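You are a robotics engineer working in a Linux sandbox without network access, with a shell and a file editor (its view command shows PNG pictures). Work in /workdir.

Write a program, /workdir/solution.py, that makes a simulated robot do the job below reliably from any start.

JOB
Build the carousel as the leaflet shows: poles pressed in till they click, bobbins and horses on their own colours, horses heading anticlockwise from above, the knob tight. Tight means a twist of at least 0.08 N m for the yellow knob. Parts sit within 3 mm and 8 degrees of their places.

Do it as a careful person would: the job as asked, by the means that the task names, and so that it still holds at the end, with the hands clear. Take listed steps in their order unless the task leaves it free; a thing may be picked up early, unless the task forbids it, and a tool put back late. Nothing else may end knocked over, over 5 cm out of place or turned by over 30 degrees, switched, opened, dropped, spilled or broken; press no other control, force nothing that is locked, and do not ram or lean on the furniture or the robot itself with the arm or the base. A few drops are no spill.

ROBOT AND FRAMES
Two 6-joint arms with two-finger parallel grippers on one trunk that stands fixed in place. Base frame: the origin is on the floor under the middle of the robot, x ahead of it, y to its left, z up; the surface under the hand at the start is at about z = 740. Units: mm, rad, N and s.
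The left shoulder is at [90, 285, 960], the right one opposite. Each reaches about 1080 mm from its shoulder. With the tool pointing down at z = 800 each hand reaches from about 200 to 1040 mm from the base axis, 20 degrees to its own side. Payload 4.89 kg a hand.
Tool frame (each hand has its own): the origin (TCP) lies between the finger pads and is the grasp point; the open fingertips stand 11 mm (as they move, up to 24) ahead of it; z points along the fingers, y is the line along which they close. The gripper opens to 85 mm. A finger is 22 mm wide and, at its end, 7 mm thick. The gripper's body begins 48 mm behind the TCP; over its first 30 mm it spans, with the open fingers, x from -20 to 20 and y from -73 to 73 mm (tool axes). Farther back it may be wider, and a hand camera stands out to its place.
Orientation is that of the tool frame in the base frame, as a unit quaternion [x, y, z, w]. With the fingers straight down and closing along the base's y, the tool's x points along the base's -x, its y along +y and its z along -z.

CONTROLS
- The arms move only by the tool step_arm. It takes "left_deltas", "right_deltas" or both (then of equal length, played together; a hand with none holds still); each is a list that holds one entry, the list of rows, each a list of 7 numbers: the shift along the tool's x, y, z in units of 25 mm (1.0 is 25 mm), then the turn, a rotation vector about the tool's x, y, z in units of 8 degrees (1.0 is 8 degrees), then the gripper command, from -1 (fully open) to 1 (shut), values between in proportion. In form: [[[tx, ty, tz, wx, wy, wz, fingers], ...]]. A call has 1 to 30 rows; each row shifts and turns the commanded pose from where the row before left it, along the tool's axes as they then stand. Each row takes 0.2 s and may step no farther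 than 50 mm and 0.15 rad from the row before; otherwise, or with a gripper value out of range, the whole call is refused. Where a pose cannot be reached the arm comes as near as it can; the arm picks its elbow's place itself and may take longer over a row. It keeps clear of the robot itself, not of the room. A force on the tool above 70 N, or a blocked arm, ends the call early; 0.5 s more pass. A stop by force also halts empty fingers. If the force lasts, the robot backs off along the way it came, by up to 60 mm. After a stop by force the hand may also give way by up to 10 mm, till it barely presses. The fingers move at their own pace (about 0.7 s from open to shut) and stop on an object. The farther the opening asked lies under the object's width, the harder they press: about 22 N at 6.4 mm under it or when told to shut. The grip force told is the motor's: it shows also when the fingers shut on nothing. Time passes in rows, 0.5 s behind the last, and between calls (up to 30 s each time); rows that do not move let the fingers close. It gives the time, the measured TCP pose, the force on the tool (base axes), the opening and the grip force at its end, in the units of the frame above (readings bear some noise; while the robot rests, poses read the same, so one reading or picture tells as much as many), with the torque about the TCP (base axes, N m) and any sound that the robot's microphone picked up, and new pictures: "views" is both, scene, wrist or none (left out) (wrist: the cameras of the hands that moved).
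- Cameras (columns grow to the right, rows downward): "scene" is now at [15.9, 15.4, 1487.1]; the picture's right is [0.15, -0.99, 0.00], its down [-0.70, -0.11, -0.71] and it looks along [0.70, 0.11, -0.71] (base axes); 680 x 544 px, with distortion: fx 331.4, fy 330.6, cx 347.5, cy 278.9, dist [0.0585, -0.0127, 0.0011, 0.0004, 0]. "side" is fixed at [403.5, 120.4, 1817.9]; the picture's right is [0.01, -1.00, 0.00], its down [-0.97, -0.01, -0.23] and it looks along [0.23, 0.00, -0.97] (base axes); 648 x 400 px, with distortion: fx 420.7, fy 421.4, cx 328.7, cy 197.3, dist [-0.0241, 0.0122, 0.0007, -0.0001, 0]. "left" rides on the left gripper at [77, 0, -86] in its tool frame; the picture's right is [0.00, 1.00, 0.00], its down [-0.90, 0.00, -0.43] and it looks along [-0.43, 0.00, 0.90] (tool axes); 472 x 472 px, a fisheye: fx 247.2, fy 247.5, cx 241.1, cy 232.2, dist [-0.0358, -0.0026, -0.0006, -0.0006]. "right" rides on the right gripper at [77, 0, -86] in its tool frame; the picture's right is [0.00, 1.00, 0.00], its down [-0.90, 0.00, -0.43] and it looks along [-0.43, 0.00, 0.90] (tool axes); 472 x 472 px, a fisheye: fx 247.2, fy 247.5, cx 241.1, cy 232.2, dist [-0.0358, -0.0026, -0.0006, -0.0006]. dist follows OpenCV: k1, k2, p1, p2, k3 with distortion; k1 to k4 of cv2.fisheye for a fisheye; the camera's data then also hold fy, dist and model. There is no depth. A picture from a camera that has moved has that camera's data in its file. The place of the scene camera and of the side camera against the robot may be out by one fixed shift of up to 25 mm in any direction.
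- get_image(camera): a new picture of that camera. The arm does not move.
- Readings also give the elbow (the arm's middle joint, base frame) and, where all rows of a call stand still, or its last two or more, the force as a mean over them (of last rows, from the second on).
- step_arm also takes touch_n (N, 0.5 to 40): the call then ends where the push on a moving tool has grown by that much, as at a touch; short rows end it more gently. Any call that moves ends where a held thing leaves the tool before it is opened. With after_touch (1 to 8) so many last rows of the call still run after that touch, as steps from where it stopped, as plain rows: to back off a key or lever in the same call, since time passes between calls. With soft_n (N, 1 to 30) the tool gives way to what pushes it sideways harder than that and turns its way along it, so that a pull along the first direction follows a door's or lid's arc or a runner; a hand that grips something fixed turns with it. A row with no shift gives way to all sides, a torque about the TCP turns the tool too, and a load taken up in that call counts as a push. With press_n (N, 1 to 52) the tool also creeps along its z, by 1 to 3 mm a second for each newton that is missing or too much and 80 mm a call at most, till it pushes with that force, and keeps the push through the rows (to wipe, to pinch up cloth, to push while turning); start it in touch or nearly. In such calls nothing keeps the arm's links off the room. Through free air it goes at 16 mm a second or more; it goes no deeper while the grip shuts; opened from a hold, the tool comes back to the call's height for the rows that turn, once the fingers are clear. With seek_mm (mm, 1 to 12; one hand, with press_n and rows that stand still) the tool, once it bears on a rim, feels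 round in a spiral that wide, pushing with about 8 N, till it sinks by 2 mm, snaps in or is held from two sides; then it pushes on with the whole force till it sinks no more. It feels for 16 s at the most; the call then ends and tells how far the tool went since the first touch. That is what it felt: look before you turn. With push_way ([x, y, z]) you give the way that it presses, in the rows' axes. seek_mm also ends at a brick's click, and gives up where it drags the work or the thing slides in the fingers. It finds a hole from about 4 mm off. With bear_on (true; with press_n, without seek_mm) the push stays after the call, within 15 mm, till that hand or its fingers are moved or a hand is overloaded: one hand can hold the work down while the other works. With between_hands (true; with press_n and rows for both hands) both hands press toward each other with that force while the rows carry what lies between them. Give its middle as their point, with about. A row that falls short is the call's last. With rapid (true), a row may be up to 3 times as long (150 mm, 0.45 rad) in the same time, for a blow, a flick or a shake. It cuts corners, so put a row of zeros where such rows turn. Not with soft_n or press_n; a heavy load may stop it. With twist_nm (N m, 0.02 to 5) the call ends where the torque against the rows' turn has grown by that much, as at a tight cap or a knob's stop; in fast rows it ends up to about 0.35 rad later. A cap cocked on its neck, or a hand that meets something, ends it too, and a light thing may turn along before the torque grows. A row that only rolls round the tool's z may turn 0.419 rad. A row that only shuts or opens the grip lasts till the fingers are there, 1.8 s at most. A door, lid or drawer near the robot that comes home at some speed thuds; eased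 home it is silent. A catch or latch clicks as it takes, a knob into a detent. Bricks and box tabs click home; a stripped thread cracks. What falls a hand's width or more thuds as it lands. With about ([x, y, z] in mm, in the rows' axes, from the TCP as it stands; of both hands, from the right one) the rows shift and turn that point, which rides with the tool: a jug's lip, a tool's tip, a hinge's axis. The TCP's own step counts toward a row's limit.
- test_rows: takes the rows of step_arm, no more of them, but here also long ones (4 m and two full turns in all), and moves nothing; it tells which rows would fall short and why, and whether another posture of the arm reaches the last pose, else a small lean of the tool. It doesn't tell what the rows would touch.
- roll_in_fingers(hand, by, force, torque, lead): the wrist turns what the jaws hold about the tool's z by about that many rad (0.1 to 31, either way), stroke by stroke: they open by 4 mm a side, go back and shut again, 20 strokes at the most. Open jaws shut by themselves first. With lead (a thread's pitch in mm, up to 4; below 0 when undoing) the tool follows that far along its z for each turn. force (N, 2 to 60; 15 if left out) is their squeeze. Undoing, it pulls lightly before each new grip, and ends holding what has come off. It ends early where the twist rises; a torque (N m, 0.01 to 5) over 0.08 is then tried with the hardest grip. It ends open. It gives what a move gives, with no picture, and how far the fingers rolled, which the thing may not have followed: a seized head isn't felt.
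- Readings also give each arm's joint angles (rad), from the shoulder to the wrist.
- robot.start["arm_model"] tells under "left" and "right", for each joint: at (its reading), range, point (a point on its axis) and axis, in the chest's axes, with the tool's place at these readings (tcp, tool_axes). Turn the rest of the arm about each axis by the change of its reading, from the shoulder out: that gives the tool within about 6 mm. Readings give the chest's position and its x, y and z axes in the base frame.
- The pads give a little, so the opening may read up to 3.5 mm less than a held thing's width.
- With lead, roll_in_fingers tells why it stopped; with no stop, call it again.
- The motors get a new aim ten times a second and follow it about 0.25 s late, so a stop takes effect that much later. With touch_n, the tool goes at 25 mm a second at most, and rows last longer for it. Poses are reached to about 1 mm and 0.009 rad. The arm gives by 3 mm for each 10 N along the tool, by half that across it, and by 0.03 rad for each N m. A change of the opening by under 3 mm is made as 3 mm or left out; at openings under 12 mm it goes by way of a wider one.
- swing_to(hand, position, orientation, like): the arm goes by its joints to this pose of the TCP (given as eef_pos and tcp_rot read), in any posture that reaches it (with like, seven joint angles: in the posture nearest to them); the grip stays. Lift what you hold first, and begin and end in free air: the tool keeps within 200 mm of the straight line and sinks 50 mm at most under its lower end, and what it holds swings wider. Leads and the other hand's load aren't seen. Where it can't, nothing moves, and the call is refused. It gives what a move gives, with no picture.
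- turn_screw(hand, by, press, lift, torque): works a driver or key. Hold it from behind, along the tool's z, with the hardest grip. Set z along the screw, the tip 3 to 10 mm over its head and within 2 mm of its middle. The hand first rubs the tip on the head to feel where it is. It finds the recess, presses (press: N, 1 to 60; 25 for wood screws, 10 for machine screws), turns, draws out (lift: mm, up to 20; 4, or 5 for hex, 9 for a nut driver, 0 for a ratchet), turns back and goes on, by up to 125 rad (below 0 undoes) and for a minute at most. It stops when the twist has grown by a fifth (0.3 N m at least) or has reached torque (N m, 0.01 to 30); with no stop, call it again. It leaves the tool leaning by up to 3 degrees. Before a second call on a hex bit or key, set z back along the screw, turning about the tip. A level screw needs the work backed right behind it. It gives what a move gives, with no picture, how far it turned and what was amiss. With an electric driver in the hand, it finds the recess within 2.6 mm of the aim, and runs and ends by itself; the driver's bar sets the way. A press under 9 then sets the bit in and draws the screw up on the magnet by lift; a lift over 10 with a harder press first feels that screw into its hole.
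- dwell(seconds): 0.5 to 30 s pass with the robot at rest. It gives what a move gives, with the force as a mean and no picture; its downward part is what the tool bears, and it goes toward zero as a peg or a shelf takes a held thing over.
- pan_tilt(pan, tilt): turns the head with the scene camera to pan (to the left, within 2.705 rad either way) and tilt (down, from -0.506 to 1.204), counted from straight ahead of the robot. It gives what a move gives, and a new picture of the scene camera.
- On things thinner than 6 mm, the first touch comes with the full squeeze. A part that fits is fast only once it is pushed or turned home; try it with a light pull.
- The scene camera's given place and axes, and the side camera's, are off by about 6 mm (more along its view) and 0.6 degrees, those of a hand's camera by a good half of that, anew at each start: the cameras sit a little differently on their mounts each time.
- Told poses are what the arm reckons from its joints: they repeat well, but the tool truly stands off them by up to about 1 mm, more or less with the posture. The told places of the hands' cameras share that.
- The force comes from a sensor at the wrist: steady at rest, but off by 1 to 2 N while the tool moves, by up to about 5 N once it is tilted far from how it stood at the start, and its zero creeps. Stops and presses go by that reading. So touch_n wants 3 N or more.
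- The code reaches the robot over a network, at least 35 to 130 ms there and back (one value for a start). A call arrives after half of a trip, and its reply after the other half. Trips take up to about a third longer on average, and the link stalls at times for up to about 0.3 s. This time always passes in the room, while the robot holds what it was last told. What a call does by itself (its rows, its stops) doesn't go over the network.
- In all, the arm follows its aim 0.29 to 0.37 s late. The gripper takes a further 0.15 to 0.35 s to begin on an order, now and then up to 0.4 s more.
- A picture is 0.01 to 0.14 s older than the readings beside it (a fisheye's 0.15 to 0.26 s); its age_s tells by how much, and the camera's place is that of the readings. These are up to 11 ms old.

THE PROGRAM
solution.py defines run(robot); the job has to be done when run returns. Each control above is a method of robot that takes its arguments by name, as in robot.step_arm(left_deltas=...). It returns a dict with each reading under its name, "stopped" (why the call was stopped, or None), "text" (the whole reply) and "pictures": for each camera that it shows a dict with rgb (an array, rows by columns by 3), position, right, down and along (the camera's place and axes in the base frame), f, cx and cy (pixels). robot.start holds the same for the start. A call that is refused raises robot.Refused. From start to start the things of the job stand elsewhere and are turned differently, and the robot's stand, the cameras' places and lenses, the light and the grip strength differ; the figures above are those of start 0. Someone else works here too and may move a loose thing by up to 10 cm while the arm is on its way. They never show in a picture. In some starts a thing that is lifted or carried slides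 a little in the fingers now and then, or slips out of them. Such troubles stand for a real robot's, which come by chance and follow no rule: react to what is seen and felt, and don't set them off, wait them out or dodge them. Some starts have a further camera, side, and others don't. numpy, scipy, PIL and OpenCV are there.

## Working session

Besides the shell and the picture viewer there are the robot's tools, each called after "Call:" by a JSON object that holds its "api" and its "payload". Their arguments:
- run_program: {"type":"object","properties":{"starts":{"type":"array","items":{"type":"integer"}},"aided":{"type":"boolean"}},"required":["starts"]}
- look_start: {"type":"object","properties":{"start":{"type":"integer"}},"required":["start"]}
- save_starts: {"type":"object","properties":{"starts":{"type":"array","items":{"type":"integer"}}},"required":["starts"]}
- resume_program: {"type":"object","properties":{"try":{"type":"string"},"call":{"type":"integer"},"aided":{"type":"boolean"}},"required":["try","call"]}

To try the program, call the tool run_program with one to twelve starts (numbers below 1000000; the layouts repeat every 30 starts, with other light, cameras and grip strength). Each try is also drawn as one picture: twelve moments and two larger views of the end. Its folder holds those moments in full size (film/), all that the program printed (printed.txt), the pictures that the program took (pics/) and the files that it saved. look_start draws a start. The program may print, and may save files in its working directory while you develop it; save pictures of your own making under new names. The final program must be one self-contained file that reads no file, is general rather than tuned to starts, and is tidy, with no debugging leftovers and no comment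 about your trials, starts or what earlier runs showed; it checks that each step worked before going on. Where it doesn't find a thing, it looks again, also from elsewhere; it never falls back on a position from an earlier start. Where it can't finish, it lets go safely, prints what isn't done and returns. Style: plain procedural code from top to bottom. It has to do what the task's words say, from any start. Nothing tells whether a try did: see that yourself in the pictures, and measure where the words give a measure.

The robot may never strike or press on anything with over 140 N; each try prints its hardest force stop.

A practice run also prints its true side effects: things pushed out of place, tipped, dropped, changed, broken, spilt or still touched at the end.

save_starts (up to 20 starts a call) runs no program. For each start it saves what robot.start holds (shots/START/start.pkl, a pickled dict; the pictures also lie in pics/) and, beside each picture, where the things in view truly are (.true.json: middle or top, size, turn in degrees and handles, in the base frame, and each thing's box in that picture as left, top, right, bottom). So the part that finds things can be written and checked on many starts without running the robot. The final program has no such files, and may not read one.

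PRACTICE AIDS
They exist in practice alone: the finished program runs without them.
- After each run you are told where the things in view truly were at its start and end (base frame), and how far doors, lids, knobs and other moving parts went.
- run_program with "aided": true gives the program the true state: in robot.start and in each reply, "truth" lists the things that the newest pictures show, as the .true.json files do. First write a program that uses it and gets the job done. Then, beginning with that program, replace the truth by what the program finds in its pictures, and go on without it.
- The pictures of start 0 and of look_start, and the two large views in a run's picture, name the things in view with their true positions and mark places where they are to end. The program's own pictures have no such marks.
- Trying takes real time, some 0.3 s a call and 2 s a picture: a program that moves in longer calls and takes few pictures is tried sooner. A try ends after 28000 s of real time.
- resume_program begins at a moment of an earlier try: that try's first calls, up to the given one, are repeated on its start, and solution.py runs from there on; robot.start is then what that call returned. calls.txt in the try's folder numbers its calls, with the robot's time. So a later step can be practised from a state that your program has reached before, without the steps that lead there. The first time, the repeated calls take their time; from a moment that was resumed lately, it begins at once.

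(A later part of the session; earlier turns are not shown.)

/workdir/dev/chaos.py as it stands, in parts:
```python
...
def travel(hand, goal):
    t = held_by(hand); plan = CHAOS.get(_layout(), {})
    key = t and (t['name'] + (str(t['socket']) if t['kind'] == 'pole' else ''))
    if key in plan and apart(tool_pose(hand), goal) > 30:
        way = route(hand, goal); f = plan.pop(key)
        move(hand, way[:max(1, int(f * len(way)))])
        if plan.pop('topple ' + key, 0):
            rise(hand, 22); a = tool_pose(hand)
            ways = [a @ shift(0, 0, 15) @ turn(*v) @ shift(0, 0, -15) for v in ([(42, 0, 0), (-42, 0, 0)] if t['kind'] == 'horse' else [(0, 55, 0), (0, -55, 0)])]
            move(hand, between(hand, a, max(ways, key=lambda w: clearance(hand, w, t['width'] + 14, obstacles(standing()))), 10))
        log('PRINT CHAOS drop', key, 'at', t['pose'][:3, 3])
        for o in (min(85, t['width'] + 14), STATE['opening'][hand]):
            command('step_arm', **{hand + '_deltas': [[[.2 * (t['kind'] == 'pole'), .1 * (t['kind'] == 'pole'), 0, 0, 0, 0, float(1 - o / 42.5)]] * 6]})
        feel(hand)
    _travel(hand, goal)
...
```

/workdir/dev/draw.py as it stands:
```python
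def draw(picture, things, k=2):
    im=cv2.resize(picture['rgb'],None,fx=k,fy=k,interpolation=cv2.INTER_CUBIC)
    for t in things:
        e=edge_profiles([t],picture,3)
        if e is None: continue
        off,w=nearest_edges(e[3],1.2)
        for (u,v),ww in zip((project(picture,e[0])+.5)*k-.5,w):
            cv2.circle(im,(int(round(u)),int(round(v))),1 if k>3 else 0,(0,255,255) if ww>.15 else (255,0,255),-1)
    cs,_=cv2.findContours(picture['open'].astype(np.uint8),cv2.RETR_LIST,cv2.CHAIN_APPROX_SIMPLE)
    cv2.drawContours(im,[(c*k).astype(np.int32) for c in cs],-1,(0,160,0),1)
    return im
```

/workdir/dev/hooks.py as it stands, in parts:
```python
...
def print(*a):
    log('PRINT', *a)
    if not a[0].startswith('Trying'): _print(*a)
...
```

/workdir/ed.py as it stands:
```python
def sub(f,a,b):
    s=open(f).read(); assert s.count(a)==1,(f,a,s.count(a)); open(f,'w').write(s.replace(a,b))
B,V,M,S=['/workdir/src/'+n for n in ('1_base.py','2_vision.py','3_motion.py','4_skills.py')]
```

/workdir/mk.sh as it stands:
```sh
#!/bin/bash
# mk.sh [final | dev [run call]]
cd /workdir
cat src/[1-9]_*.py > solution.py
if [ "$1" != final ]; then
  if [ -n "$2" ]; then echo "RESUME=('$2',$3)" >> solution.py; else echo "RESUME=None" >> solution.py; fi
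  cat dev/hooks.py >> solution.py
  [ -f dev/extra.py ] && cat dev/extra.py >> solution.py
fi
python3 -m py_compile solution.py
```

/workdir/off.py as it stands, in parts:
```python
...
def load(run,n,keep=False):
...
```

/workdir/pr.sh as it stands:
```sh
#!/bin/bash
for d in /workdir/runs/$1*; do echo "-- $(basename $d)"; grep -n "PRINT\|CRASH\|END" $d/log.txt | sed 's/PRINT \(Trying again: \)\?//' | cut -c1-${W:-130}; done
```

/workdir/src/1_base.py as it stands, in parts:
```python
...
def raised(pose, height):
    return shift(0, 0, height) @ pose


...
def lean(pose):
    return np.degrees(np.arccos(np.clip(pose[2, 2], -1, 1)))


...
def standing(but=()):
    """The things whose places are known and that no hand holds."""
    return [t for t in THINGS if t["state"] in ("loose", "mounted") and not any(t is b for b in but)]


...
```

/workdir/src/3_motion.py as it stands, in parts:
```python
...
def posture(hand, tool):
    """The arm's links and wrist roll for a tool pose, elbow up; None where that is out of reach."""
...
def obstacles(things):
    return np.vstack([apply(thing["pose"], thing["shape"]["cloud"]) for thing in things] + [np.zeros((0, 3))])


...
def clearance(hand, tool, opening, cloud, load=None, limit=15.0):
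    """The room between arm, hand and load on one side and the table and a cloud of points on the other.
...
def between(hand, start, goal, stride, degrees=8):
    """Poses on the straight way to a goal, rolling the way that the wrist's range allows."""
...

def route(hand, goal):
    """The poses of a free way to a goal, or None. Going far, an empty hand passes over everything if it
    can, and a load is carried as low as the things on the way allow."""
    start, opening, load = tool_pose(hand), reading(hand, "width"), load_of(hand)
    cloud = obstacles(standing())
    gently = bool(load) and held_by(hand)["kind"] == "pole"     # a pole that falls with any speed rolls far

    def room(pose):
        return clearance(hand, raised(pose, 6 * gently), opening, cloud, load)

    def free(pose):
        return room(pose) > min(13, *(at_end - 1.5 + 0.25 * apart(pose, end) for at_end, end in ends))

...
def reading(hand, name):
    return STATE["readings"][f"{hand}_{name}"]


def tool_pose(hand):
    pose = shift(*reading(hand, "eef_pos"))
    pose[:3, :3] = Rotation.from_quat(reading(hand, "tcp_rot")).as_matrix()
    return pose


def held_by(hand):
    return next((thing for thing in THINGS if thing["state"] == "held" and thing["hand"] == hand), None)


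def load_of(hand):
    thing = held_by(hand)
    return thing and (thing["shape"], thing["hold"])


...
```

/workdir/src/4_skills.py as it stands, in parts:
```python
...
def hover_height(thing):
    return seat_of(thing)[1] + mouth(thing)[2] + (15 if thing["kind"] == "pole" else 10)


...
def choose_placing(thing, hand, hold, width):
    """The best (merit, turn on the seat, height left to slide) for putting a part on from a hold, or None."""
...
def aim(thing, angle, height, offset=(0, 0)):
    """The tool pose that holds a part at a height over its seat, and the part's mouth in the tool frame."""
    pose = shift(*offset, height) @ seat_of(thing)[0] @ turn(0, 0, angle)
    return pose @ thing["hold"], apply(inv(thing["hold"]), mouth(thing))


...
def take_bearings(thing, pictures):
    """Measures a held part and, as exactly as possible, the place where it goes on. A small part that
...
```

Call:
{"api": "run_program", "payload": {"starts": [70,71,72,73,74,75,76,77,78,79]}}

```text
start 70: the program ran to its end; ended at 1701 s after 730 calls; force stops 0; side effects: none; picture: runs/028_start70/film.png
truly, at the start (base frame, mm): carousel foot middle [728.0, -140.0, 853.0], turned -91.0 degrees; carousel turntable middle [774.0, 114.0, 758.0], turned -71.0 degrees; centre column middle [764.0, 366.0, 792.0], turned 161.0 degrees; red bobbin middle [521.0, -94.0, 750.0], turned 115.0 degrees; red horse middle [556.0, 304.0, 769.0], turned -45.0 degrees; yellow bobbin middle [743.0, -626.0, 761.0], turned 99.0 degrees; yellow horse middle [547.0, 210.0, 769.0], turned 101.0 degrees; green bobbin middle [597.0, -192.0, 753.0], turned 145.0 degrees; green horse middle [641.0, 272.0, 769.0], turned -179.0 degrees; purple bobbin middle [575.0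, -488.0, 758.0], turned -16.0 degrees; purple horse middle [533.0, 110.0, 769.0], turned -143.0 degrees; orange bobbin middle [642.0, -414.0, 755.0], turned 72.0 degrees; orange horse middle [798.0, 283.0, 769.0], turned 27.0 degrees; striped canopy middle [845.0, -353.0, 766.0], turned -8.0 degrees; white pole middle [664.0, -520.0, 805.0], turned -90.0 degrees; white pole middle [702.0, -520.0, 805.0], turned -90.0 degrees
truly, at the end (base frame, mm): carousel foot middle [796.0, -152.0, 853.0], turned -93.0 degrees; carousel turntable middle [795.0, -153.0, 777.0], turned -83.0 degrees; centre column middle [795.0, -153.0, 848.0], turned 124.0 degrees; red bobbin middle [726.0, -162.0, 795.0], turned 97.0 degrees; red horse middle [726.0, -163.0, 821.0], turned -80.0 degrees; yellow bobbin middle [782.0, -221.0, 806.0], turned 174.0 degrees; yellow horse middle [784.0, -222.0, 843.0], turned -8.0 degrees; green bobbin middle [856.0, -187.0, 798.0], turned 155.0 degrees; green horse middle [857.0, -185.0, 827.0], turned 63.0 degrees; purple bobbin middle [846.0, -105.0, 803.0], turned -13.0 degrees; purple horse middle [845.0, -103.0, 837.0], turned 133.0 degrees; orange bobbin middle [765.0, -90.0, 801.0], turned 68.0 degrees; orange horse middle [764.0, -90.0, 832.0], turned -155.0 degrees; striped canopy middle [796.0, -152.0, 926.0], turned -53.0 degrees; white pole middle [726.0, -161.0, 832.0], turned -52.0 degrees; white pole middle [782.0, -222.0, 832.0], turned -61.0 degrees
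The carousel is built.

start 71: the program ran to its end; ended at 1695 s after 703 calls; force stops 0; side effects: none; picture: runs/028_start71/film.png
truly, at the start (base frame, mm): carousel foot middle [620.0, -38.0, 853.0], turned -82.0 degrees; carousel turntable middle [606.0, 236.0, 758.0], turned -68.0 degrees; centre column middle [375.0, 388.0, 792.0], turned 136.0 degrees; red bobbin middle [367.0, -325.0, 750.0], turned -119.0 degrees; red horse middle [392.0, -69.0, 769.0], turned 105.0 degrees; yellow bobbin middle [429.0, -254.0, 761.0], turned -176.0 degrees; yellow horse middle [487.0, 3.0, 769.0], turned 92.0 degrees; green bobbin middle [429.0, -427.0, 753.0], turned -146.0 degrees; green horse middle [551.0, 484.0, 769.0], turned 11.0 degrees; purple bobbin middle [400.0, -161.0, 758.0], turned -80.0 degrees; purple horse middle [402.0, 54.0, 769.0], turned 70.0 degrees; orange bobbin middle [449.0, -213.0, 755.0], turned -167.0 degrees; orange horse middle [554.0, 409.0, 769.0], turned -22.0 degrees; striped canopy middle [620.0, -262.0, 766.0], turned -92.0 degrees; white pole middle [541.0, -456.0, 805.0], turned -92.0 degrees; white pole middle [579.0, -457.0, 805.0], turned -92.0 degrees
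truly, at the end (base frame, mm): carousel foot middle [621.0, -37.0, 853.0], turned -82.0 degrees; carousel turntable middle [621.0, -38.0, 777.0], turned -67.0 degrees; centre column middle [621.0, -38.0, 848.0], turned 77.0 degrees; red bobbin middle [556.0, -65.0, 795.0], turned -90.0 degrees; red horse middle [558.0, -67.0, 821.0], turned -67.0 degrees; yellow bobbin middle [626.0, -107.0, 806.0], turned -162.0 degrees; yellow horse middle [630.0, -107.0, 843.0], turned 4.0 degrees; green bobbin middle [689.0, -54.0, 798.0], turned -69.0 degrees; green horse middle [689.0, -51.0, 827.0], turned 76.0 degrees; purple bobbin middle [658.0, 22.0, 803.0], turned -73.0 degrees; purple horse middle [656.0, 23.0, 837.0], turned 149.0 degrees; orange bobbin middle [576.0, 15.0, 801.0], turned -146.0 degrees; orange horse middle [573.0, 14.0, 832.0], turned -140.0 degrees; striped canopy middle [621.0, -37.0, 926.0], turned -157.0 degrees; white pole middle [557.0, -65.0, 832.0], turned -37.0 degrees; white pole middle [627.0, -107.0, 832.0], turned -46.0 degrees
The carousel is built.

start 72: the program ran to its end; ended at 2138 s after 955 calls; force stops 0; side effects: none; picture: runs/028_start72/film.png
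truly, at the start (base frame, mm): carousel foot middle [709.0, 10.0, 853.0], turned 91.0 degrees; carousel turntable middle [727.0, 213.0, 758.0], turned 1.0 degrees; centre column middle [837.0, 366.0, 792.0], turned 16.0 degrees; red bobbin middle [580.0, -84.0, 750.0], turned 11.0 degrees; red horse middle [510.0, 92.0, 769.0], turned 9.0 degrees; yellow bobbin middle [567.0, -458.0, 761.0], turned 132.0 degrees; yellow horse middle [562.0, -7.0, 769.0], turned -79.0 degrees; green bobbin middle [492.0, 154.0, 753.0], turned 167.0 degrees; green horse middle [702.0, 385.0, 769.0], turned -82.0 degrees; purple bobbin middle [539.0, -334.0, 758.0], turned 146.0 degrees; purple horse middle [522.0, -100.0, 769.0], turned 118.0 degrees; orange bobbin middle [600.0, -148.0, 755.0], turned -29.0 degrees; orange horse middle [588.0, 412.0, 769.0], turned -117.0 degrees; striped canopy middle [851.0, -206.0, 766.0], turned 98.0 degrees; white pole middle [662.0, -408.0, 805.0], turned -79.0 degrees; white pole middle [699.0, -400.0, 805.0], turned -79.0 degrees
truly, at the end (base frame, mm): carousel foot middle [709.0, 10.0, 853.0], turned 90.0 degrees; carousel turntable middle [709.0, 10.0, 777.0], turned 68.0 degrees; centre column middle [709.0, 10.0, 848.0], turned 2.0 degrees; red bobbin middle [773.0, -15.0, 795.0], turned 36.0 degrees; red horse middle [774.0, -13.0, 821.0], turned 69.0 degrees; yellow bobbin middle [753.0, 65.0, 806.0], turned 135.0 degrees; yellow horse middle [751.0, 65.0, 843.0], turned 139.0 degrees; green bobbin middle [670.0, 69.0, 798.0], turned 176.0 degrees; green horse middle [669.0, 69.0, 827.0], turned -148.0 degrees; purple bobbin middle [641.0, -7.0, 803.0], turned -162.0 degrees; purple horse middle [641.0, -10.0, 837.0], turned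 -76.0 degrees; orange bobbin middle [704.0, -59.0, 801.0], turned -23.0 degrees; orange horse middle [706.0, -59.0, 832.0], turned -2.0 degrees; striped canopy middle [709.0, 10.0, 926.0], turned 39.0 degrees; white pole middle [774.0, -16.0, 832.0], turned -62.0 degrees; white pole middle [753.0, 64.0, 832.0], turned -50.0 degrees
The carousel is built.

start 73: the program ran to its end; ended at 1722 s after 778 calls; force stops 0; side effects: none; picture: runs/028_start73/film.png
truly, at the start (base frame, mm): carousel foot middle [698.0, 15.0, 853.0], turned 3.0 degrees; carousel turntable middle [771.0, 280.0, 758.0], turned 173.0 degrees; centre column middle [833.0, 434.0, 792.0], turned -132.0 degrees; red bobbin middle [658.0, -135.0, 750.0], turned -64.0 degrees; red horse middle [620.0, 256.0, 769.0], turned 100.0 degrees; yellow bobbin middle [893.0, -320.0, 761.0], turned 167.0 degrees; yellow horse middle [681.0, 473.0, 769.0], turned 69.0 degrees; green bobbin middle [808.0, -221.0, 753.0], turned -154.0 degrees; green horse middle [569.0, 349.0, 769.0], turned 141.0 degrees; purple bobbin middle [677.0, -179.0, 758.0], turned 149.0 degrees; purple horse middle [553.0, 198.0, 769.0], turned -89.0 degrees; orange bobbin middle [548.0, 52.0, 755.0], turned -124.0 degrees; orange horse middle [549.0, 475.0, 769.0], turned -74.0 degrees; striped canopy middle [982.0, -85.0, 766.0], turned -123.0 degrees; white pole middle [665.0, -350.0, 805.0], turned -96.0 degrees; white pole middle [702.0, -354.0, 805.0], turned -96.0 degrees
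truly, at the end (base frame, mm): carousel foot middle [699.0, 15.0, 853.0], turned 2.0 degrees; carousel turntable middle [699.0, 14.0, 777.0], turned 147.0 degrees; centre column middle [699.0, 14.0, 848.0], turned -173.0 degrees; red bobbin middle [738.0, 73.0, 795.0], turned -85.0 degrees; red horse middle [736.0, 74.0, 821.0], turned 147.0 degrees; yellow bobbin middle [656.0, 70.0, 806.0], turned 169.0 degrees; yellow horse middle [653.0, 68.0, 843.0], turned -143.0 degrees; green bobbin middle [634.0, -10.0, 798.0], turned -144.0 degrees; green horse middle [635.0, -12.0, 827.0], turned -68.0 degrees; purple bobbin middle [703.0, -56.0, 803.0], turned -178.0 degrees; purple horse middle [705.0, -55.0, 837.0], turned 5.0 degrees; orange bobbin middle [766.0, -4.0, 801.0], turned -120.0 degrees; orange horse middle [767.0, -3.0, 832.0], turned 77.0 degrees; striped canopy middle [699.0, 15.0, 926.0], turned -131.0 degrees; white pole middle [738.0, 73.0, 832.0], turned -63.0 degrees; white pole middle [656.0, 69.0, 832.0], turned -73.0 degrees
The carousel is built.

start 74: the program ran to its end; ended at 2050 s after 909 calls; force stops 0; side effects: none; picture: runs/028_start74/film.png
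truly, at the start (base frame, mm): carousel foot middle [803.0, -102.0, 853.0], turned -98.0 degrees; carousel turntable middle [764.0, 140.0, 758.0], turned -177.0 degrees; centre column middle [624.0, 225.0, 792.0], turned -84.0 degrees; red bobbin middle [759.0, -571.0, 750.0], turned -86.0 degrees; red horse middle [588.0, -143.0, 769.0], turned -173.0 degrees; yellow bobbin middle [628.0, -388.0, 761.0], turned -22.0 degrees; yellow horse middle [622.0, 59.0, 769.0], turned 105.0 degrees; green bobbin middle [648.0, -490.0, 753.0], turned -111.0 degrees; green horse middle [735.0, 402.0, 769.0], turned 178.0 degrees; purple bobbin middle [712.0, -366.0, 758.0], turned 176.0 degrees; purple horse middle [597.0, 346.0, 769.0], turned 131.0 degrees; orange bobbin middle [628.0, -314.0, 755.0], turned 9.0 degrees; orange horse middle [803.0, 346.0, 769.0], turned -87.0 degrees; striped canopy middle [853.0, -315.0, 766.0], turned -179.0 degrees; white pole middle [715.0, -467.0, 805.0], turned -88.0 degrees; white pole middle [753.0, -466.0, 805.0], turned -88.0 degrees
truly, at the end (base frame, mm): carousel foot middle [804.0, -102.0, 853.0], turned -98.0 degrees; carousel turntable middle [804.0, -102.0, 777.0], turned -131.0 degrees; centre column middle [804.0, -102.0, 848.0], turned -111.0 degrees; red bobbin middle [752.0, -55.0, 795.0], turned -17.0 degrees; red horse middle [749.0, -57.0, 821.0], turned -132.0 degrees; yellow bobbin middle [744.0, -137.0, 806.0], turned 61.0 degrees; yellow horse middle [745.0, -140.0, 843.0], turned -60.0 degrees; green bobbin middle [819.0, -170.0, 798.0], turned -44.0 degrees; green horse middle [821.0, -169.0, 827.0], turned 14.0 degrees; purple bobbin middle [873.0, -108.0, 803.0], turned -57.0 degrees; purple horse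 middle [873.0, -106.0, 837.0], turned 87.0 degrees; orange bobbin middle [832.0, -37.0, 801.0], turned 56.0 degrees; orange horse middle [830.0, -36.0, 832.0], turned 154.0 degrees; striped canopy middle [804.0, -102.0, 926.0], turned -126.0 degrees; white pole middle [751.0, -55.0, 832.0], turned -81.0 degrees; white pole middle [744.0, -137.0, 832.0], turned -89.0 degrees
The carousel is built.

start 75: the program ran to its end; ended at 1787 s after 764 calls; force stops 0; side effects: none; picture: runs/028_start75/film.png
truly, at the start (base frame, mm): carousel foot middle [736.0, -32.0, 853.0], turned -90.0 degrees; carousel turntable middle [729.0, 219.0, 758.0], turned -9.0 degrees; centre column middle [568.0, 96.0, 792.0], turned -16.0 degrees; red bobbin middle [649.0, -208.0, 750.0], turned 155.0 degrees; red horse middle [520.0, -59.0, 769.0], turned -93.0 degrees; yellow bobbin middle [620.0, -280.0, 761.0], turned -154.0 degrees; yellow horse middle [586.0, 26.0, 769.0], turned -5.0 degrees; green bobbin middle [568.0, -29.0, 753.0], turned 137.0 degrees; green horse middle [525.0, 413.0, 769.0], turned 63.0 degrees; purple bobbin middle [613.0, -114.0, 758.0], turned 18.0 degrees; purple horse middle [553.0, 189.0, 769.0], turned -172.0 degrees; orange bobbin middle [560.0, -303.0, 755.0], turned -43.0 degrees; orange horse middle [570.0, 275.0, 769.0], turned -125.0 degrees; striped canopy middle [803.0, -244.0, 766.0], turned -82.0 degrees; white pole middle [640.0, -433.0, 805.0], turned -108.0 degrees; white pole middle [676.0, -445.0, 805.0], turned -108.0 degrees
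truly, at the end (base frame, mm): carousel foot middle [736.0, -32.0, 853.0], turned -90.0 degrees; carousel turntable middle [736.0, -32.0, 777.0], turned 135.0 degrees; centre column middle [736.0, -32.0, 848.0], turned -38.0 degrees; red bobbin middle [786.0, 18.0, 795.0], turned 141.0 degrees; red horse middle [783.0, 19.0, 821.0], turned 135.0 degrees; yellow bobbin middle [705.0, 31.0, 806.0], turned -151.0 degrees; yellow horse middle [703.0, 29.0, 843.0], turned -151.0 degrees; green bobbin middle [667.0, -43.0, 798.0], turned 116.0 degrees; green horse middle [667.0, -44.0, 827.0], turned -79.0 degrees; purple bobbin middle [725.0, -101.0, 803.0], turned 22.0 degrees; purple horse middle [727.0, -102.0, 837.0], turned -9.0 degrees; orange horse middle [799.0, -62.0, 832.0], turned 65.0 degrees; striped canopy middle [737.0, -32.0, 926.0], turned -147.0 degrees; white pole middle [798.0, -64.0, 832.0], turned -91.0 degrees; white pole middle [786.0, 18.0, 832.0], turned -75.0 degrees; white pole middle [704.0, 31.0, 832.0], turned -103.0 degrees
The carousel is built.

start 76: the program ran to its end; ended at 1759 s after 766 calls; force stops 0; side effects: none; picture: runs/028_start76/film.png
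truly, at the start (base frame, mm): carousel foot middle [696.0, -100.0, 853.0], turned -86.0 degrees; carousel turntable middle [671.0, 139.0, 758.0], turned -84.0 degrees; centre column middle [688.0, 400.0, 792.0], turned 107.0 degrees; red bobbin middle [444.0, -341.0, 750.0], turned -80.0 degrees; red horse middle [469.0, 385.0, 769.0], turned 91.0 degrees; yellow bobbin middle [517.0, -359.0, 761.0], turned -76.0 degrees; yellow horse middle [512.0, -271.0, 769.0], turned -32.0 degrees; green bobbin middle [403.0, -271.0, 753.0], turned -123.0 degrees; green horse middle [486.0, 161.0, 769.0], turned 103.0 degrees; purple bobbin middle [431.0, -470.0, 758.0], turned -78.0 degrees; purple horse middle [454.0, -194.0, 769.0], turned 142.0 degrees; orange bobbin middle [448.0, -566.0, 755.0], turned 21.0 degrees; orange horse middle [454.0, -66.0, 769.0], turned -155.0 degrees; striped canopy middle [796.0, -315.0, 766.0], turned 174.0 degrees; white pole middle [497.0, -438.0, 805.0], turned -91.0 degrees; white pole middle [535.0, -439.0, 805.0], turned -91.0 degrees
truly, at the end (base frame, mm): carousel foot middle [697.0, -98.0, 853.0], turned -86.0 degrees; carousel turntable middle [697.0, -98.0, 777.0], turned -72.0 degrees; centre column middle [697.0, -98.0, 848.0], turned 73.0 degrees; red bobbin middle [630.0, -119.0, 795.0], turned -10.0 degrees; red horse middle [632.0, -121.0, 821.0], turned -70.0 degrees; yellow bobbin middle [698.0, -167.0, 806.0], turned -20.0 degrees; yellow horse middle [699.0, -168.0, 843.0], turned 1.0 degrees; green bobbin middle [763.0, -119.0, 798.0], turned -158.0 degrees; green horse middle [764.0, -118.0, 827.0], turned 75.0 degrees; purple bobbin middle [739.0, -41.0, 803.0], turned -53.0 degrees; purple horse middle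 [736.0, -40.0, 837.0], turned 144.0 degrees; orange bobbin middle [656.0, -41.0, 801.0], turned 61.0 degrees; orange horse middle [654.0, -42.0, 832.0], turned -146.0 degrees; striped canopy middle [698.0, -97.0, 926.0], turned 142.0 degrees; white pole middle [764.0, -120.0, 832.0], turned -59.0 degrees; white pole middle [739.0, -41.0, 832.0], turned -47.0 degrees
The carousel is built.

start 77: the program ran to its end; ended at 1763 s after 787 calls; force stops 0; side effects: none; picture: runs/028_start77/film.png
truly, at the start (base frame, mm): carousel foot middle [753.0, -58.0, 853.0], turned -19.0 degrees; carousel turntable middle [784.0, 201.0, 758.0], turned -1.0 degrees; centre column middle [818.0, 366.0, 792.0], turned 79.0 degrees; red bobbin middle [530.0, -459.0, 750.0], turned 18.0 degrees; red horse middle [617.0, 447.0, 769.0], turned -82.0 degrees; yellow bobbin middle [676.0, -521.0, 761.0], turned 147.0 degrees; yellow horse middle [558.0, 192.0, 769.0], turned 82.0 degrees; green bobbin middle [636.0, -235.0, 753.0], turned 42.0 degrees; green horse middle [743.0, 393.0, 769.0], turned -8.0 degrees; purple bobbin middle [680.0, -294.0, 758.0], turned 115.0 degrees; purple horse middle [565.0, -72.0, 769.0], turned -56.0 degrees; orange bobbin middle [623.0, -454.0, 755.0], turned 96.0 degrees; orange horse middle [585.0, 37.0, 769.0], turned 40.0 degrees; striped canopy middle [834.0, -310.0, 766.0], turned -93.0 degrees; white pole middle [786.0, -518.0, 805.0], turned -74.0 degrees; white pole middle [822.0, -507.0, 805.0], turned -74.0 degrees
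truly, at the end (base frame, mm): carousel foot middle [754.0, -58.0, 853.0], turned -19.0 degrees; carousel turntable middle [754.0, -58.0, 777.0], turned 3.0 degrees; centre column middle [754.0, -58.0, 848.0], turned 50.0 degrees; red bobbin middle [759.0, -128.0, 795.0], turned 83.0 degrees; red horse middle [760.0, -128.0, 821.0], turned 5.0 degrees; yellow bobbin middle [822.0, -76.0, 806.0], turned -173.0 degrees; yellow horse middle [822.0, -74.0, 843.0], turned 78.0 degrees; green bobbin middle [793.0, 1.0, 798.0], turned 3.0 degrees; green horse middle [790.0, 3.0, 827.0], turned 147.0 degrees; purple bobbin middle [710.0, -5.0, 803.0], turned 104.0 degrees; purple horse middle [708.0, -6.0, 837.0], turned -141.0 degrees; orange bobbin middle [689.0, -84.0, 801.0], turned 59.0 degrees; orange horse middle [689.0, -86.0, 832.0], turned -69.0 degrees; striped canopy middle [754.0, -58.0, 926.0], turned -142.0 degrees; white pole middle [710.0, -4.0, 832.0], turned -10.0 degrees; white pole middle [689.0, -84.0, 832.0], turned -39.0 degrees
The carousel is built.

start 78: the program ran to its end; ended at 1833 s after 782 calls; force stops 0; side effects: none; picture: runs/028_start78/film.png
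truly, at the start (base frame, mm): carousel foot middle [796.0, -94.0, 853.0], turned -97.0 degrees; carousel turntable middle [822.0, 162.0, 758.0], turned -70.0 degrees; centre column middle [922.0, 378.0, 792.0], turned 54.0 degrees; red bobbin middle [653.0, -303.0, 750.0], turned -103.0 degrees; red horse middle [619.0, 212.0, 769.0], turned 9.0 degrees; yellow bobbin middle [669.0, -85.0, 761.0], turned -66.0 degrees; yellow horse middle [601.0, 116.0, 769.0], turned -153.0 degrees; green bobbin middle [596.0, -272.0, 753.0], turned -155.0 degrees; green horse middle [616.0, 283.0, 769.0], turned -153.0 degrees; purple bobbin middle [977.0, -491.0, 758.0], turned 171.0 degrees; purple horse middle [592.0, -187.0, 769.0], turned -172.0 degrees; orange bobbin middle [595.0, -38.0, 755.0], turned 145.0 degrees; orange horse middle [762.0, 417.0, 769.0], turned -89.0 degrees; striped canopy middle [792.0, -315.0, 766.0], turned -85.0 degrees; white pole middle [717.0, -527.0, 805.0], turned -71.0 degrees; white pole middle [752.0, -514.0, 805.0], turned -71.0 degrees
truly, at the end (base frame, mm): carousel foot middle [796.0, -93.0, 853.0], turned -96.0 degrees; carousel turntable middle [796.0, -93.0, 777.0], turned -67.0 degrees; centre column middle [796.0, -93.0, 848.0], turned 28.0 degrees; red bobbin middle [730.0, -120.0, 795.0], turned -39.0 degrees; red horse middle [732.0, -122.0, 821.0], turned -65.0 degrees; yellow bobbin middle [802.0, -163.0, 806.0], turned -104.0 degrees; yellow horse middle [803.0, -162.0, 843.0], turned 6.0 degrees; green bobbin middle [863.0, -108.0, 798.0], turned -131.0 degrees; green horse middle [864.0, -106.0, 827.0], turned 77.0 degrees; purple bobbin middle [832.0, -33.0, 803.0], turned 168.0 degrees; purple horse middle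 [830.0, -31.0, 837.0], turned 149.0 degrees; orange bobbin middle [750.0, -41.0, 801.0], turned 105.0 degrees; orange horse middle [747.0, -42.0, 832.0], turned -139.0 degrees; striped canopy middle [796.0, -92.0, 926.0], turned -157.0 degrees; white pole middle [731.0, -120.0, 832.0], turned -37.0 degrees; white pole middle [802.0, -163.0, 832.0], turned -45.0 degrees
The carousel is built.

start 79: the program ran to its end; ended at 1838 s after 779 calls; force stops 0; side effects: none; picture: runs/028_start79/film.png
truly, at the start (base frame, mm): carousel foot middle [696.0, -40.0, 853.0], turned -91.0 degrees; carousel turntable middle [685.0, 231.0, 758.0], turned -1.0 degrees; centre column middle [509.0, 302.0, 792.0], turned -6.0 degrees; red bobbin middle [525.0, -123.0, 750.0], turned 175.0 degrees; red horse middle [491.0, -61.0, 769.0], turned -153.0 degrees; yellow bobbin middle [677.0, -489.0, 761.0], turned 111.0 degrees; yellow horse middle [517.0, 96.0, 769.0], turned -2.0 degrees; green bobbin middle [617.0, -518.0, 753.0], turned 53.0 degrees; green horse middle [503.0, 183.0, 769.0], turned 169.0 degrees; purple bobbin middle [527.0, -407.0, 758.0], turned 52.0 degrees; purple horse middle [504.0, 19.0, 769.0], turned 3.0 degrees; orange bobbin middle [563.0, -45.0, 755.0], turned -18.0 degrees; orange horse middle [665.0, 456.0, 769.0], turned -13.0 degrees; striped canopy middle [663.0, -264.0, 766.0], turned -86.0 degrees; white pole middle [614.0, -420.0, 805.0], turned -90.0 degrees; white pole middle [652.0, -420.0, 805.0], turned -90.0 degrees
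truly, at the end (base frame, mm): carousel foot middle [697.0, -40.0, 853.0], turned -90.0 degrees; carousel turntable middle [696.0, -40.0, 777.0], turned 69.0 degrees; centre column middle [696.0, -41.0, 848.0], turned -18.0 degrees; red bobbin middle [761.0, -66.0, 795.0], turned -152.0 degrees; red horse middle [762.0, -62.0, 821.0], turned 70.0 degrees; yellow bobbin middle [739.0, 14.0, 806.0], turned -172.0 degrees; yellow horse middle [737.0, 15.0, 843.0], turned 141.0 degrees; green bobbin middle [658.0, 18.0, 798.0], turned 97.0 degrees; green horse middle [656.0, 16.0, 827.0], turned -148.0 degrees; purple bobbin middle [628.0, -59.0, 803.0], turned 123.0 degrees; purple horse middle [629.0, -60.0, 837.0], turned -73.0 degrees; orange bobbin middle [693.0, -110.0, 801.0], turned -13.0 degrees; orange horse middle [695.0, -111.0, 832.0], turned -1.0 degrees; striped canopy middle [696.0, -40.0, 926.0], turned -161.0 degrees; white pole middle [762.0, -65.0, 832.0], turned -62.0 degrees; white pole middle [740.0, 14.0, 832.0], turned -50.0 degrees
The carousel is built.
```

```bash
cd /workdir; cp -r src src_v6; ./pr.sh 028 | grep -v "END\|is built"; sed -n '236,256p;508,535p' runs/027_start68/log.txt | cut -c1-190
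```

```text
-- 028_start70
52:not where it was: foot.
-- 028_start71
-- 028_start72
399:the green bobbin slipped out of the fingers.
550:the yellow bobbin slipped out of the fingers.
795:the orange horse slid in the fingers.
926:the purple horse slipped out of the fingers.
1071:the yellow horse slipped out of the fingers.
1154:not where it was: yellow horse.
1225:the canopy slipped out of the fingers.
-- 028_start73
652:the green horse slid in the fingers.
754:the green horse slid in the fingers.
801:the orange horse slipped out of the fingers.
-- 028_start74
451:not where it was: red bobbin.
558:not where it was: purple bobbin.
-- 028_start75
589:the green horse slid in the fingers.
683:the orange horse slid in the fingers.
-- 028_start76
69:not where it was: turntable.
826:the yellow horse slid in the fingers.
-- 028_start77
373:not where it was: orange bobbin.
-- 028_start78
-- 028_start79
365:the green bobbin slipped out of the fingers.
510:the green bobbin slid in the fingers.
554:not where it was: orange bobbin.
#237 t534 pick/lower r 7 {'touch_n': 5} [ 734.4 -479.8  862.3] F [-0.2 -0.1  0.9] Mz 0.010 w 31.5 g 0.1 
#238 t535 pick/set_fingers r 2  [ 734.4 -479.8  862.3] F [-0.2 -0.1  0.7] Mz 0.020 w 12.0 g 27.6 
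#240 t539 rise/move r 7  [ 734.7 -480.1  896.1] F [ 0.5 -0.1 -0.8] Mz 0.000 w 12.0 g 27.9 
   route 85 dt 6.6
#241 t551 travel/move r 30  [ 793.4 -323.1  921.8] F [-0.2 -0.4 -0.5] Mz 0.010 w 12.0 g 27.5 
#242 t558 travel/move r 30  [ 850.8 -172.2 1023.6] F [-0.5 -0.5  0. ] Mz -0.030 w 12.0 g 27.9 
#243 t563 travel/move r 25  [892.3 -60.4 930. ] F [ 0.2 -0.7  0.3] Mz 0.010 w 12.0 g 27.3 
   search orange horse 0.42 [549.7 226.2 740. ] lean 0  dt 0.4
   fit pole held 1 pics [245] share 0.95 moved [-0.1  0.5  0.9] [-0.5 -0.1  0. ] at [891.6 -56.8 812.1] lean 0.3 
   fit turntable mounted 5 pics [245] share 0.83 moved [-0.3  0.4  0.5] [ 0.  -0.   0.5] at [ 831.3 -112.7  760. ] lean 0.0 
   fitF turntable mounted 5 pics [245] share 0.99 moved [0.1 0.2 0.4] [ 0. -0.  0.] at [ 831.3 -112.5  760.3] lean 0.0 
   route None dt 11.3
PRINT Trying again: the right arm has no free way.
===== pole call 245 real 564
#246 t576 travel/move r 3  [889.5 -58.6 928.5] F [0.4 0.  0.6] Mz 0.020 w 12.0 g 27.5 
   search orange horse 0.44 [558.5 181.5 740. ] lean 0  dt 0.4
   fit pole held 1 pics [248] share 0.97 moved [0.  0.3 0.1] [ 0.  0. -0.] at [889.8 -54.5 810.8] lean 0.3 
   fit turntable mounted 5 pics [248] share 0.80 moved [-0.1  0.1  0.4] [ 0. -0. -0.] at [ 831.2 -112.4  759.9] lean 0.0 
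   fitF turntable mounted 5 pics [248] share 1.00 moved [0.1 0.2 0.5] [ 0. -0.  0.] at [ 831.3 -112.2  760.3] lean 0.0 
#249 t582 travel/move r 15  [ 899.  -134.7  919.4] F [ 0.   0.5 -0.4] Mz 0.010 w 12.0 g 28.2 
   fit pole held 1 pics [251] share 0.88 moved [ 0.1 -0.3 -0.3] [ 0.1 -0.1  0.1] at [ 898.8 -130.5  801.4] lean 0.1 
#484 t1102 pick/settle r 3  [ 551.4 -537.7  811.5] F [1.  0.  0.1] Mz 0.000 w 42.3 g 0.0 
#485 t1104 pick/lower r 7 {'touch_n': 5} [ 552.6 -537.8  785.8] F [ 0.8 -0.7 -0.6] Mz 0.020 w 42.3 g 0.1 
#486 t1105 pick/settle r 2  [ 551.7 -537.7  785.9] F [ 0.8  0.2 -0.8] Mz -0.030 w 42.3 g 0.0 
#487 t1107 pick/set_fingers r 2  [ 551.7 -537.7  785.9] F [ 0.8 -0.1 -0.7] Mz -0.010 w 21.2 g 27.8 
#489 t1110 rise/move r 4  [ 551.5 -537.6  802.6] F [ 0.1 -0.3 -0.5] Mz 0.000 w 21.2 g 27.5 
   route 50 dt 1.8
#490 t1118 travel/move r 30  [ 815.8 -278.   833.1] F [ 0.5 -0.2 -0.4] Mz -0.020 w 21.2 g 28.1 
#491 t1123 travel/move r 20  [862.6 -82.  990.1] F [ 0.3 -0.5  0.2] Mz 0.010 w 21.2 g 27.6 
   fit purple bobbin held 1 pics [493] share 0.97 moved [ 1.2 -0.6 -1.3] [-1.1 -1.1 -0.2] at [866.9 -87.  942.6] lean 1.5 
   fit turntable mounted 11 pics [493] share 0.87 moved [ 0.1 -0.7 -0.5] [ 0.  0. -0.] at [ 831. -114.  759.] lean 0.0 
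   fitF turntable mounted 11 pics [493] share 1.00 moved [-0.3  0.3 -0.1] [-0. -0.  0.] at [ 830.6 -113.7  758.9] lean 0.0 
PRINT Trying again: the right arm has no free way.
===== purple bobbin call 493 real 1210
#494 t1128 travel/move r 8  [ 891.7 -140.1  960.7] F [0.3 0.3 0.5] Mz -0.020 w 21.2 g 28.3 
   fit purple bobbin held 1 pics [496] share 1.00 moved [ 0.5 -0.5 -0.3] [-0.3 -0.4 -0.1] at [ 895.7 -144.9  912.9] lean 0.7 
   fit turntable mounted 11 pics [496] share 0.86 moved [ 0.6 -0.5 -0.5] [ 0.   0.  -0.1] at [ 831.3 -114.2  759. ] lean 0.0 
   fitF turntable mounted 11 pics [496] share 0.95 moved [-0.3  0.2 -0. ] [-0. -0.  0.] at [ 831. -114.  759.] lean 0.0 
   route None dt 1.6
PRINT Trying again: the right arm has no free way.
===== purple bobbin call 496 real 1217
#497 t1134 travel/move r 3  [ 891.8 -140.2  960.7] F [ 0.9 -0.5  0.2] Mz -0.020 w 21.2 g 27.6 
   fit purple bobbin held 1 pics [499] share 1.00 moved [ 0.1 -0.2 -0.1] [-0.1 -0.1 -0.1] at [ 895.5 -144.8  912.8] lean 0.2 
   fit turntable mounted 11 pics [499] share 0.88 moved [ 0.3 -0.2 -0.3] [ 0.  0. -0.] at [ 831.2 -114.2  759.2] lean 0.0 
   fitF turntable mounted 11 pics [499] share 0.90 moved [-0.2  0.2 -0. ] [-0. -0.  0.] at [ 831.  -114.   759.2] lean 0.0 
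#500 t1138 travel/move r 9  [864.8 -52.5 951.4] F [ 0.3  0.2 -1.1] Mz 0.000 w 21.2 g 27.8 
   fit purple bobbin held 1 pics [502] share 0.97 moved [ 0.   0.1 -0.2] [-0.1 -0.   0. ] at [869.8 -55.9 903.2] lean 0.1 
   fit turntable mounted 11 pics [499, 502] share 0.86 moved [ 0.3 -0.1 -0.4] [0. 0. 0.] at [ 831.3 -114.1  759.1] lean 0.0 
   fitF turntable mounted 11 pics [499, 502] share 0.67 moved [-0.1  0.1 -0.1] [-0. -0.  0.] at [ 831.1 -114.   759.1] lean 0.0 
```

```bash
cd /workdir && cat > t12.py <<'EOF'
from off import *
run='027_start68'
for n in (245,493,496,499):
    p=load(run,n); h=p['camera']; t=held_by(h)
    take_bearings(t,[p])
    pl=choose_placing(t,h,t['hold'],t['width']); goal=aim(t,pl[1],hover_height(t))[0]; start=tool_pose(h)
    t0=time.time(); w=route(h,goal)
    print(n,t['name'],pl,'start',start[:3,3],'%.0f'%posture(h,start)['roll'],'goal',goal[:3,3],'%.0f'%posture(h,goal)['roll'],'tilt %.0f'%(180-lean(goal)),w and len(w),'%.1f'%(time.time()-t0))
    cloud=obstacles(standing()); o=reading(h,'width')
    for q in [start]+between(h,start,goal,15)[::2]+[goal]:
        print('   ',q[:3,3],[round(clearance(h,raised(q,z),o,cloud,load_of(h))) for z in range(0,200,15)],[round((posture(h,raised(q,z)) or {'spare':-99})['spare']) for z in (0,60,120,180)],
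          [(x['name'],round(c)) for x in standing() if (c:=clearance(h,q,o,obstacles([x]),load_of(h)))<13][:4])
EOF
python3 t12.py
```

```text
245 pole (np.float64(14.902175583048027), 20, 0) start [892.4 -60.6 930. ] -84 goal [ 899.35 -134.77  919.18] -91 tilt 20 None 9.6
    [892.4 -60.6 930. ] [15, 11, 7, 2, -2, -99, -99, -99, -99, -99, -99, -99, -99, -99] [15, -2, -99, -99] []
    [893.56 -72.96 928.2 ] [7, 14, 10, 5, 1, -4, -99, -99, -99, -99, -99, -99, -99, -99] [17, 1, -99, -99] [('foot', 7)]
    [895.88 -97.69 924.59] [11, 15, 15, 11, 6, 1, -4, -99, -99, -99, -99, -99, -99, -99] [23, 6, -99, -99] [('foot', 11)]
    [ 898.19 -122.41  920.98] [14, 15, 15, 15, 11, 6, 1, -99, -99, -99, -99, -99, -99, -99] [27, 11, -99, -99] []
    [ 899.35 -134.77  919.18] [15, 15, 15, 15, 13, 8, 3, -2, -99, -99, -99, -99, -99, -99] [29, 13, -99, -99] []
493 purple bobbin (np.float64(4.341466025883887), 200, 15) start [862.7 -82.  990. ] 76 goal [865.54 -50.79 950.43] 78 tilt 19 None 1.1
    [862.7 -82.  990. ] [15, 15, 11, 5, 0, -99, -99, -99, -99, -99, -99, -99, -99, -99] [21, 0, -99, -99] []
    [863.41 -74.2  980.11] [15, 14, 9, 4, -1, -99, -99, -99, -99, -99, -99, -99, -99, -99] [19, -1, -99, -99] []
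    [864.83 -58.59 960.33] [15, 10, 6, 1, -99, -99, -99, -99, -99, -99, -99, -99, -99, -99] [15, -99, -99, -99] []
    [865.54 -50.79 950.43] [11, 8, 4, -1, -99, -99, -99, -99, -99, -99, -99, -99, -99, -99] [12, -99, -99, -99] [('foot', 12), ('canopy', 12), ('turntable', 12), ('leaflet', 12)]
496 purple bobbin (np.float64(3.6170798039923997), 200, 15) start [ 891.7 -140.   960.7] 72 goal [865.66 -50.8  950.87] 78 tilt 18 None 1.8
    [ 891.7 -140.   960.7] [15, 15, 15, 13, 8, 2, -3, -99, -99, -99, -99, -99, -99, -99] [27, 8, -99, -99] []
    [ 887.98 -127.26  959.3 ] [15, 15, 15, 11, 6, 1, -99, -99, -99, -99, -99, -99, -99, -99] [25, 6, -99, -99] []
    [ 880.54 -101.77  956.49] [9, 15, 12, 7, 2, -3, -99, -99, -99, -99, -99, -99, -99, -99] [21, 2, -99, -99] [('foot', 9)]
    [873.1  -76.28 953.68] [15, 12, 8, 3, -2, -99, -99, -99, -99, -99, -99, -99, -99, -99] [16, -2, -99, -99] []
    [865.66 -50.8  950.87] [11, 7, 2, -2, -99, -99, -99, -99, -99, -99, -99, -99, -99, -99] [11, -99, -99, -99] [('foot', 11), ('canopy', 11), ('turntable', 11), ('leaflet', 11)]
    [865.66 -50.8  950.87] [11, 7, 2, -2, -99, -99, -99, -99, -99, -99, -99, -99, -99, -99] [11, -99, -99, -99] [('foot', 11), ('canopy', 11), ('turntable', 11), ('leaflet', 11)]
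499 purple bobbin (np.float64(2.8657844349489614), 220, 27) start [ 891.8 -140.1  960.7] 72 goal [864.34 -52.19 951.1 ] 56 tilt 18 9 0.0
    [ 891.8 -140.1  960.7] [15, 15, 15, 11, 6, 1, -99, -99, -99, -99, -99, -99, -99, -99] [25, 6, -99, -99] []
    [ 887.88 -127.54  959.33] [15, 15, 15, 14, 9, 3, -2, -99, -99, -99, -99, -99, -99, -99] [28, 9, -99, -99] []
    [ 880.03 -102.42  956.59] [6, 15, 15, 15, 13, 8, 3, -3, -99, -99, -99, -99, -99, -99] [32, 13, -99, -99] [('foot', 6)]
    [872.18 -77.31 953.84] [15, 15, 15, 15, 15, 12, 7, 1, -99, -99, -99, -99, -99, -99] [36, 18, -99, -99] []
    [864.34 -52.19 951.1 ] [11, 15, 15, 15, 15, 15, 10, 5, -1, -99, -99, -99, -99, -99] [39, 21, -1, -99] [('pole', 11)]
    [864.34 -52.19 951.1 ] [11, 15, 15, 15, 15, 15, 10, 5, -1, -99, -99, -99, -99, -99] [39, 21, -1, -99] [('pole', 11)]
```

```bash
cd /workdir && cat > e4.py <<'EOF'
from ed import *
sub(M,'def route(hand, goal):','def route(hand, goal, margin):')
sub(M,'raised(pose, 6 * gently)','raised(pose, (margin - 7) * gently)')
sub(M,'room(pose) > min(13, *','room(pose) > min(margin, *')
sub(M,'way = route(hand, goal)\n','way = route(hand, goal, 13) or route(hand, goal, 7)\n')
sub('/workdir/dev/chaos.py','route(hand, goal)','route(hand, goal, 13)')
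sub('/workdir/t12.py','route(h,goal)','route(h,goal,7)')
EOF
python3 e4.py; python3 t12.py | grep -v "^  "; ./mk.sh dev
```

```text
245 pole (np.float64(14.902175583048027), 20, 0) start [892.4 -60.6 930. ] -84 goal [ 899.35 -134.77  919.18] -91 tilt 20 15 0.1
493 purple bobbin (np.float64(4.341466025883887), 200, 15) start [862.7 -82.  990. ] 76 goal [865.54 -50.79 950.43] 78 tilt 19 7 0.0
496 purple bobbin (np.float64(3.6170798039923997), 200, 15) start [ 891.7 -140.   960.7] 72 goal [865.66 -50.8  950.87] 78 tilt 18 9 0.0
499 purple bobbin (np.float64(2.8657844349489614), 220, 27) start [ 891.8 -140.1  960.7] 72 goal [864.34 -52.19 951.1 ] 56 tilt 18 9 0.0
```

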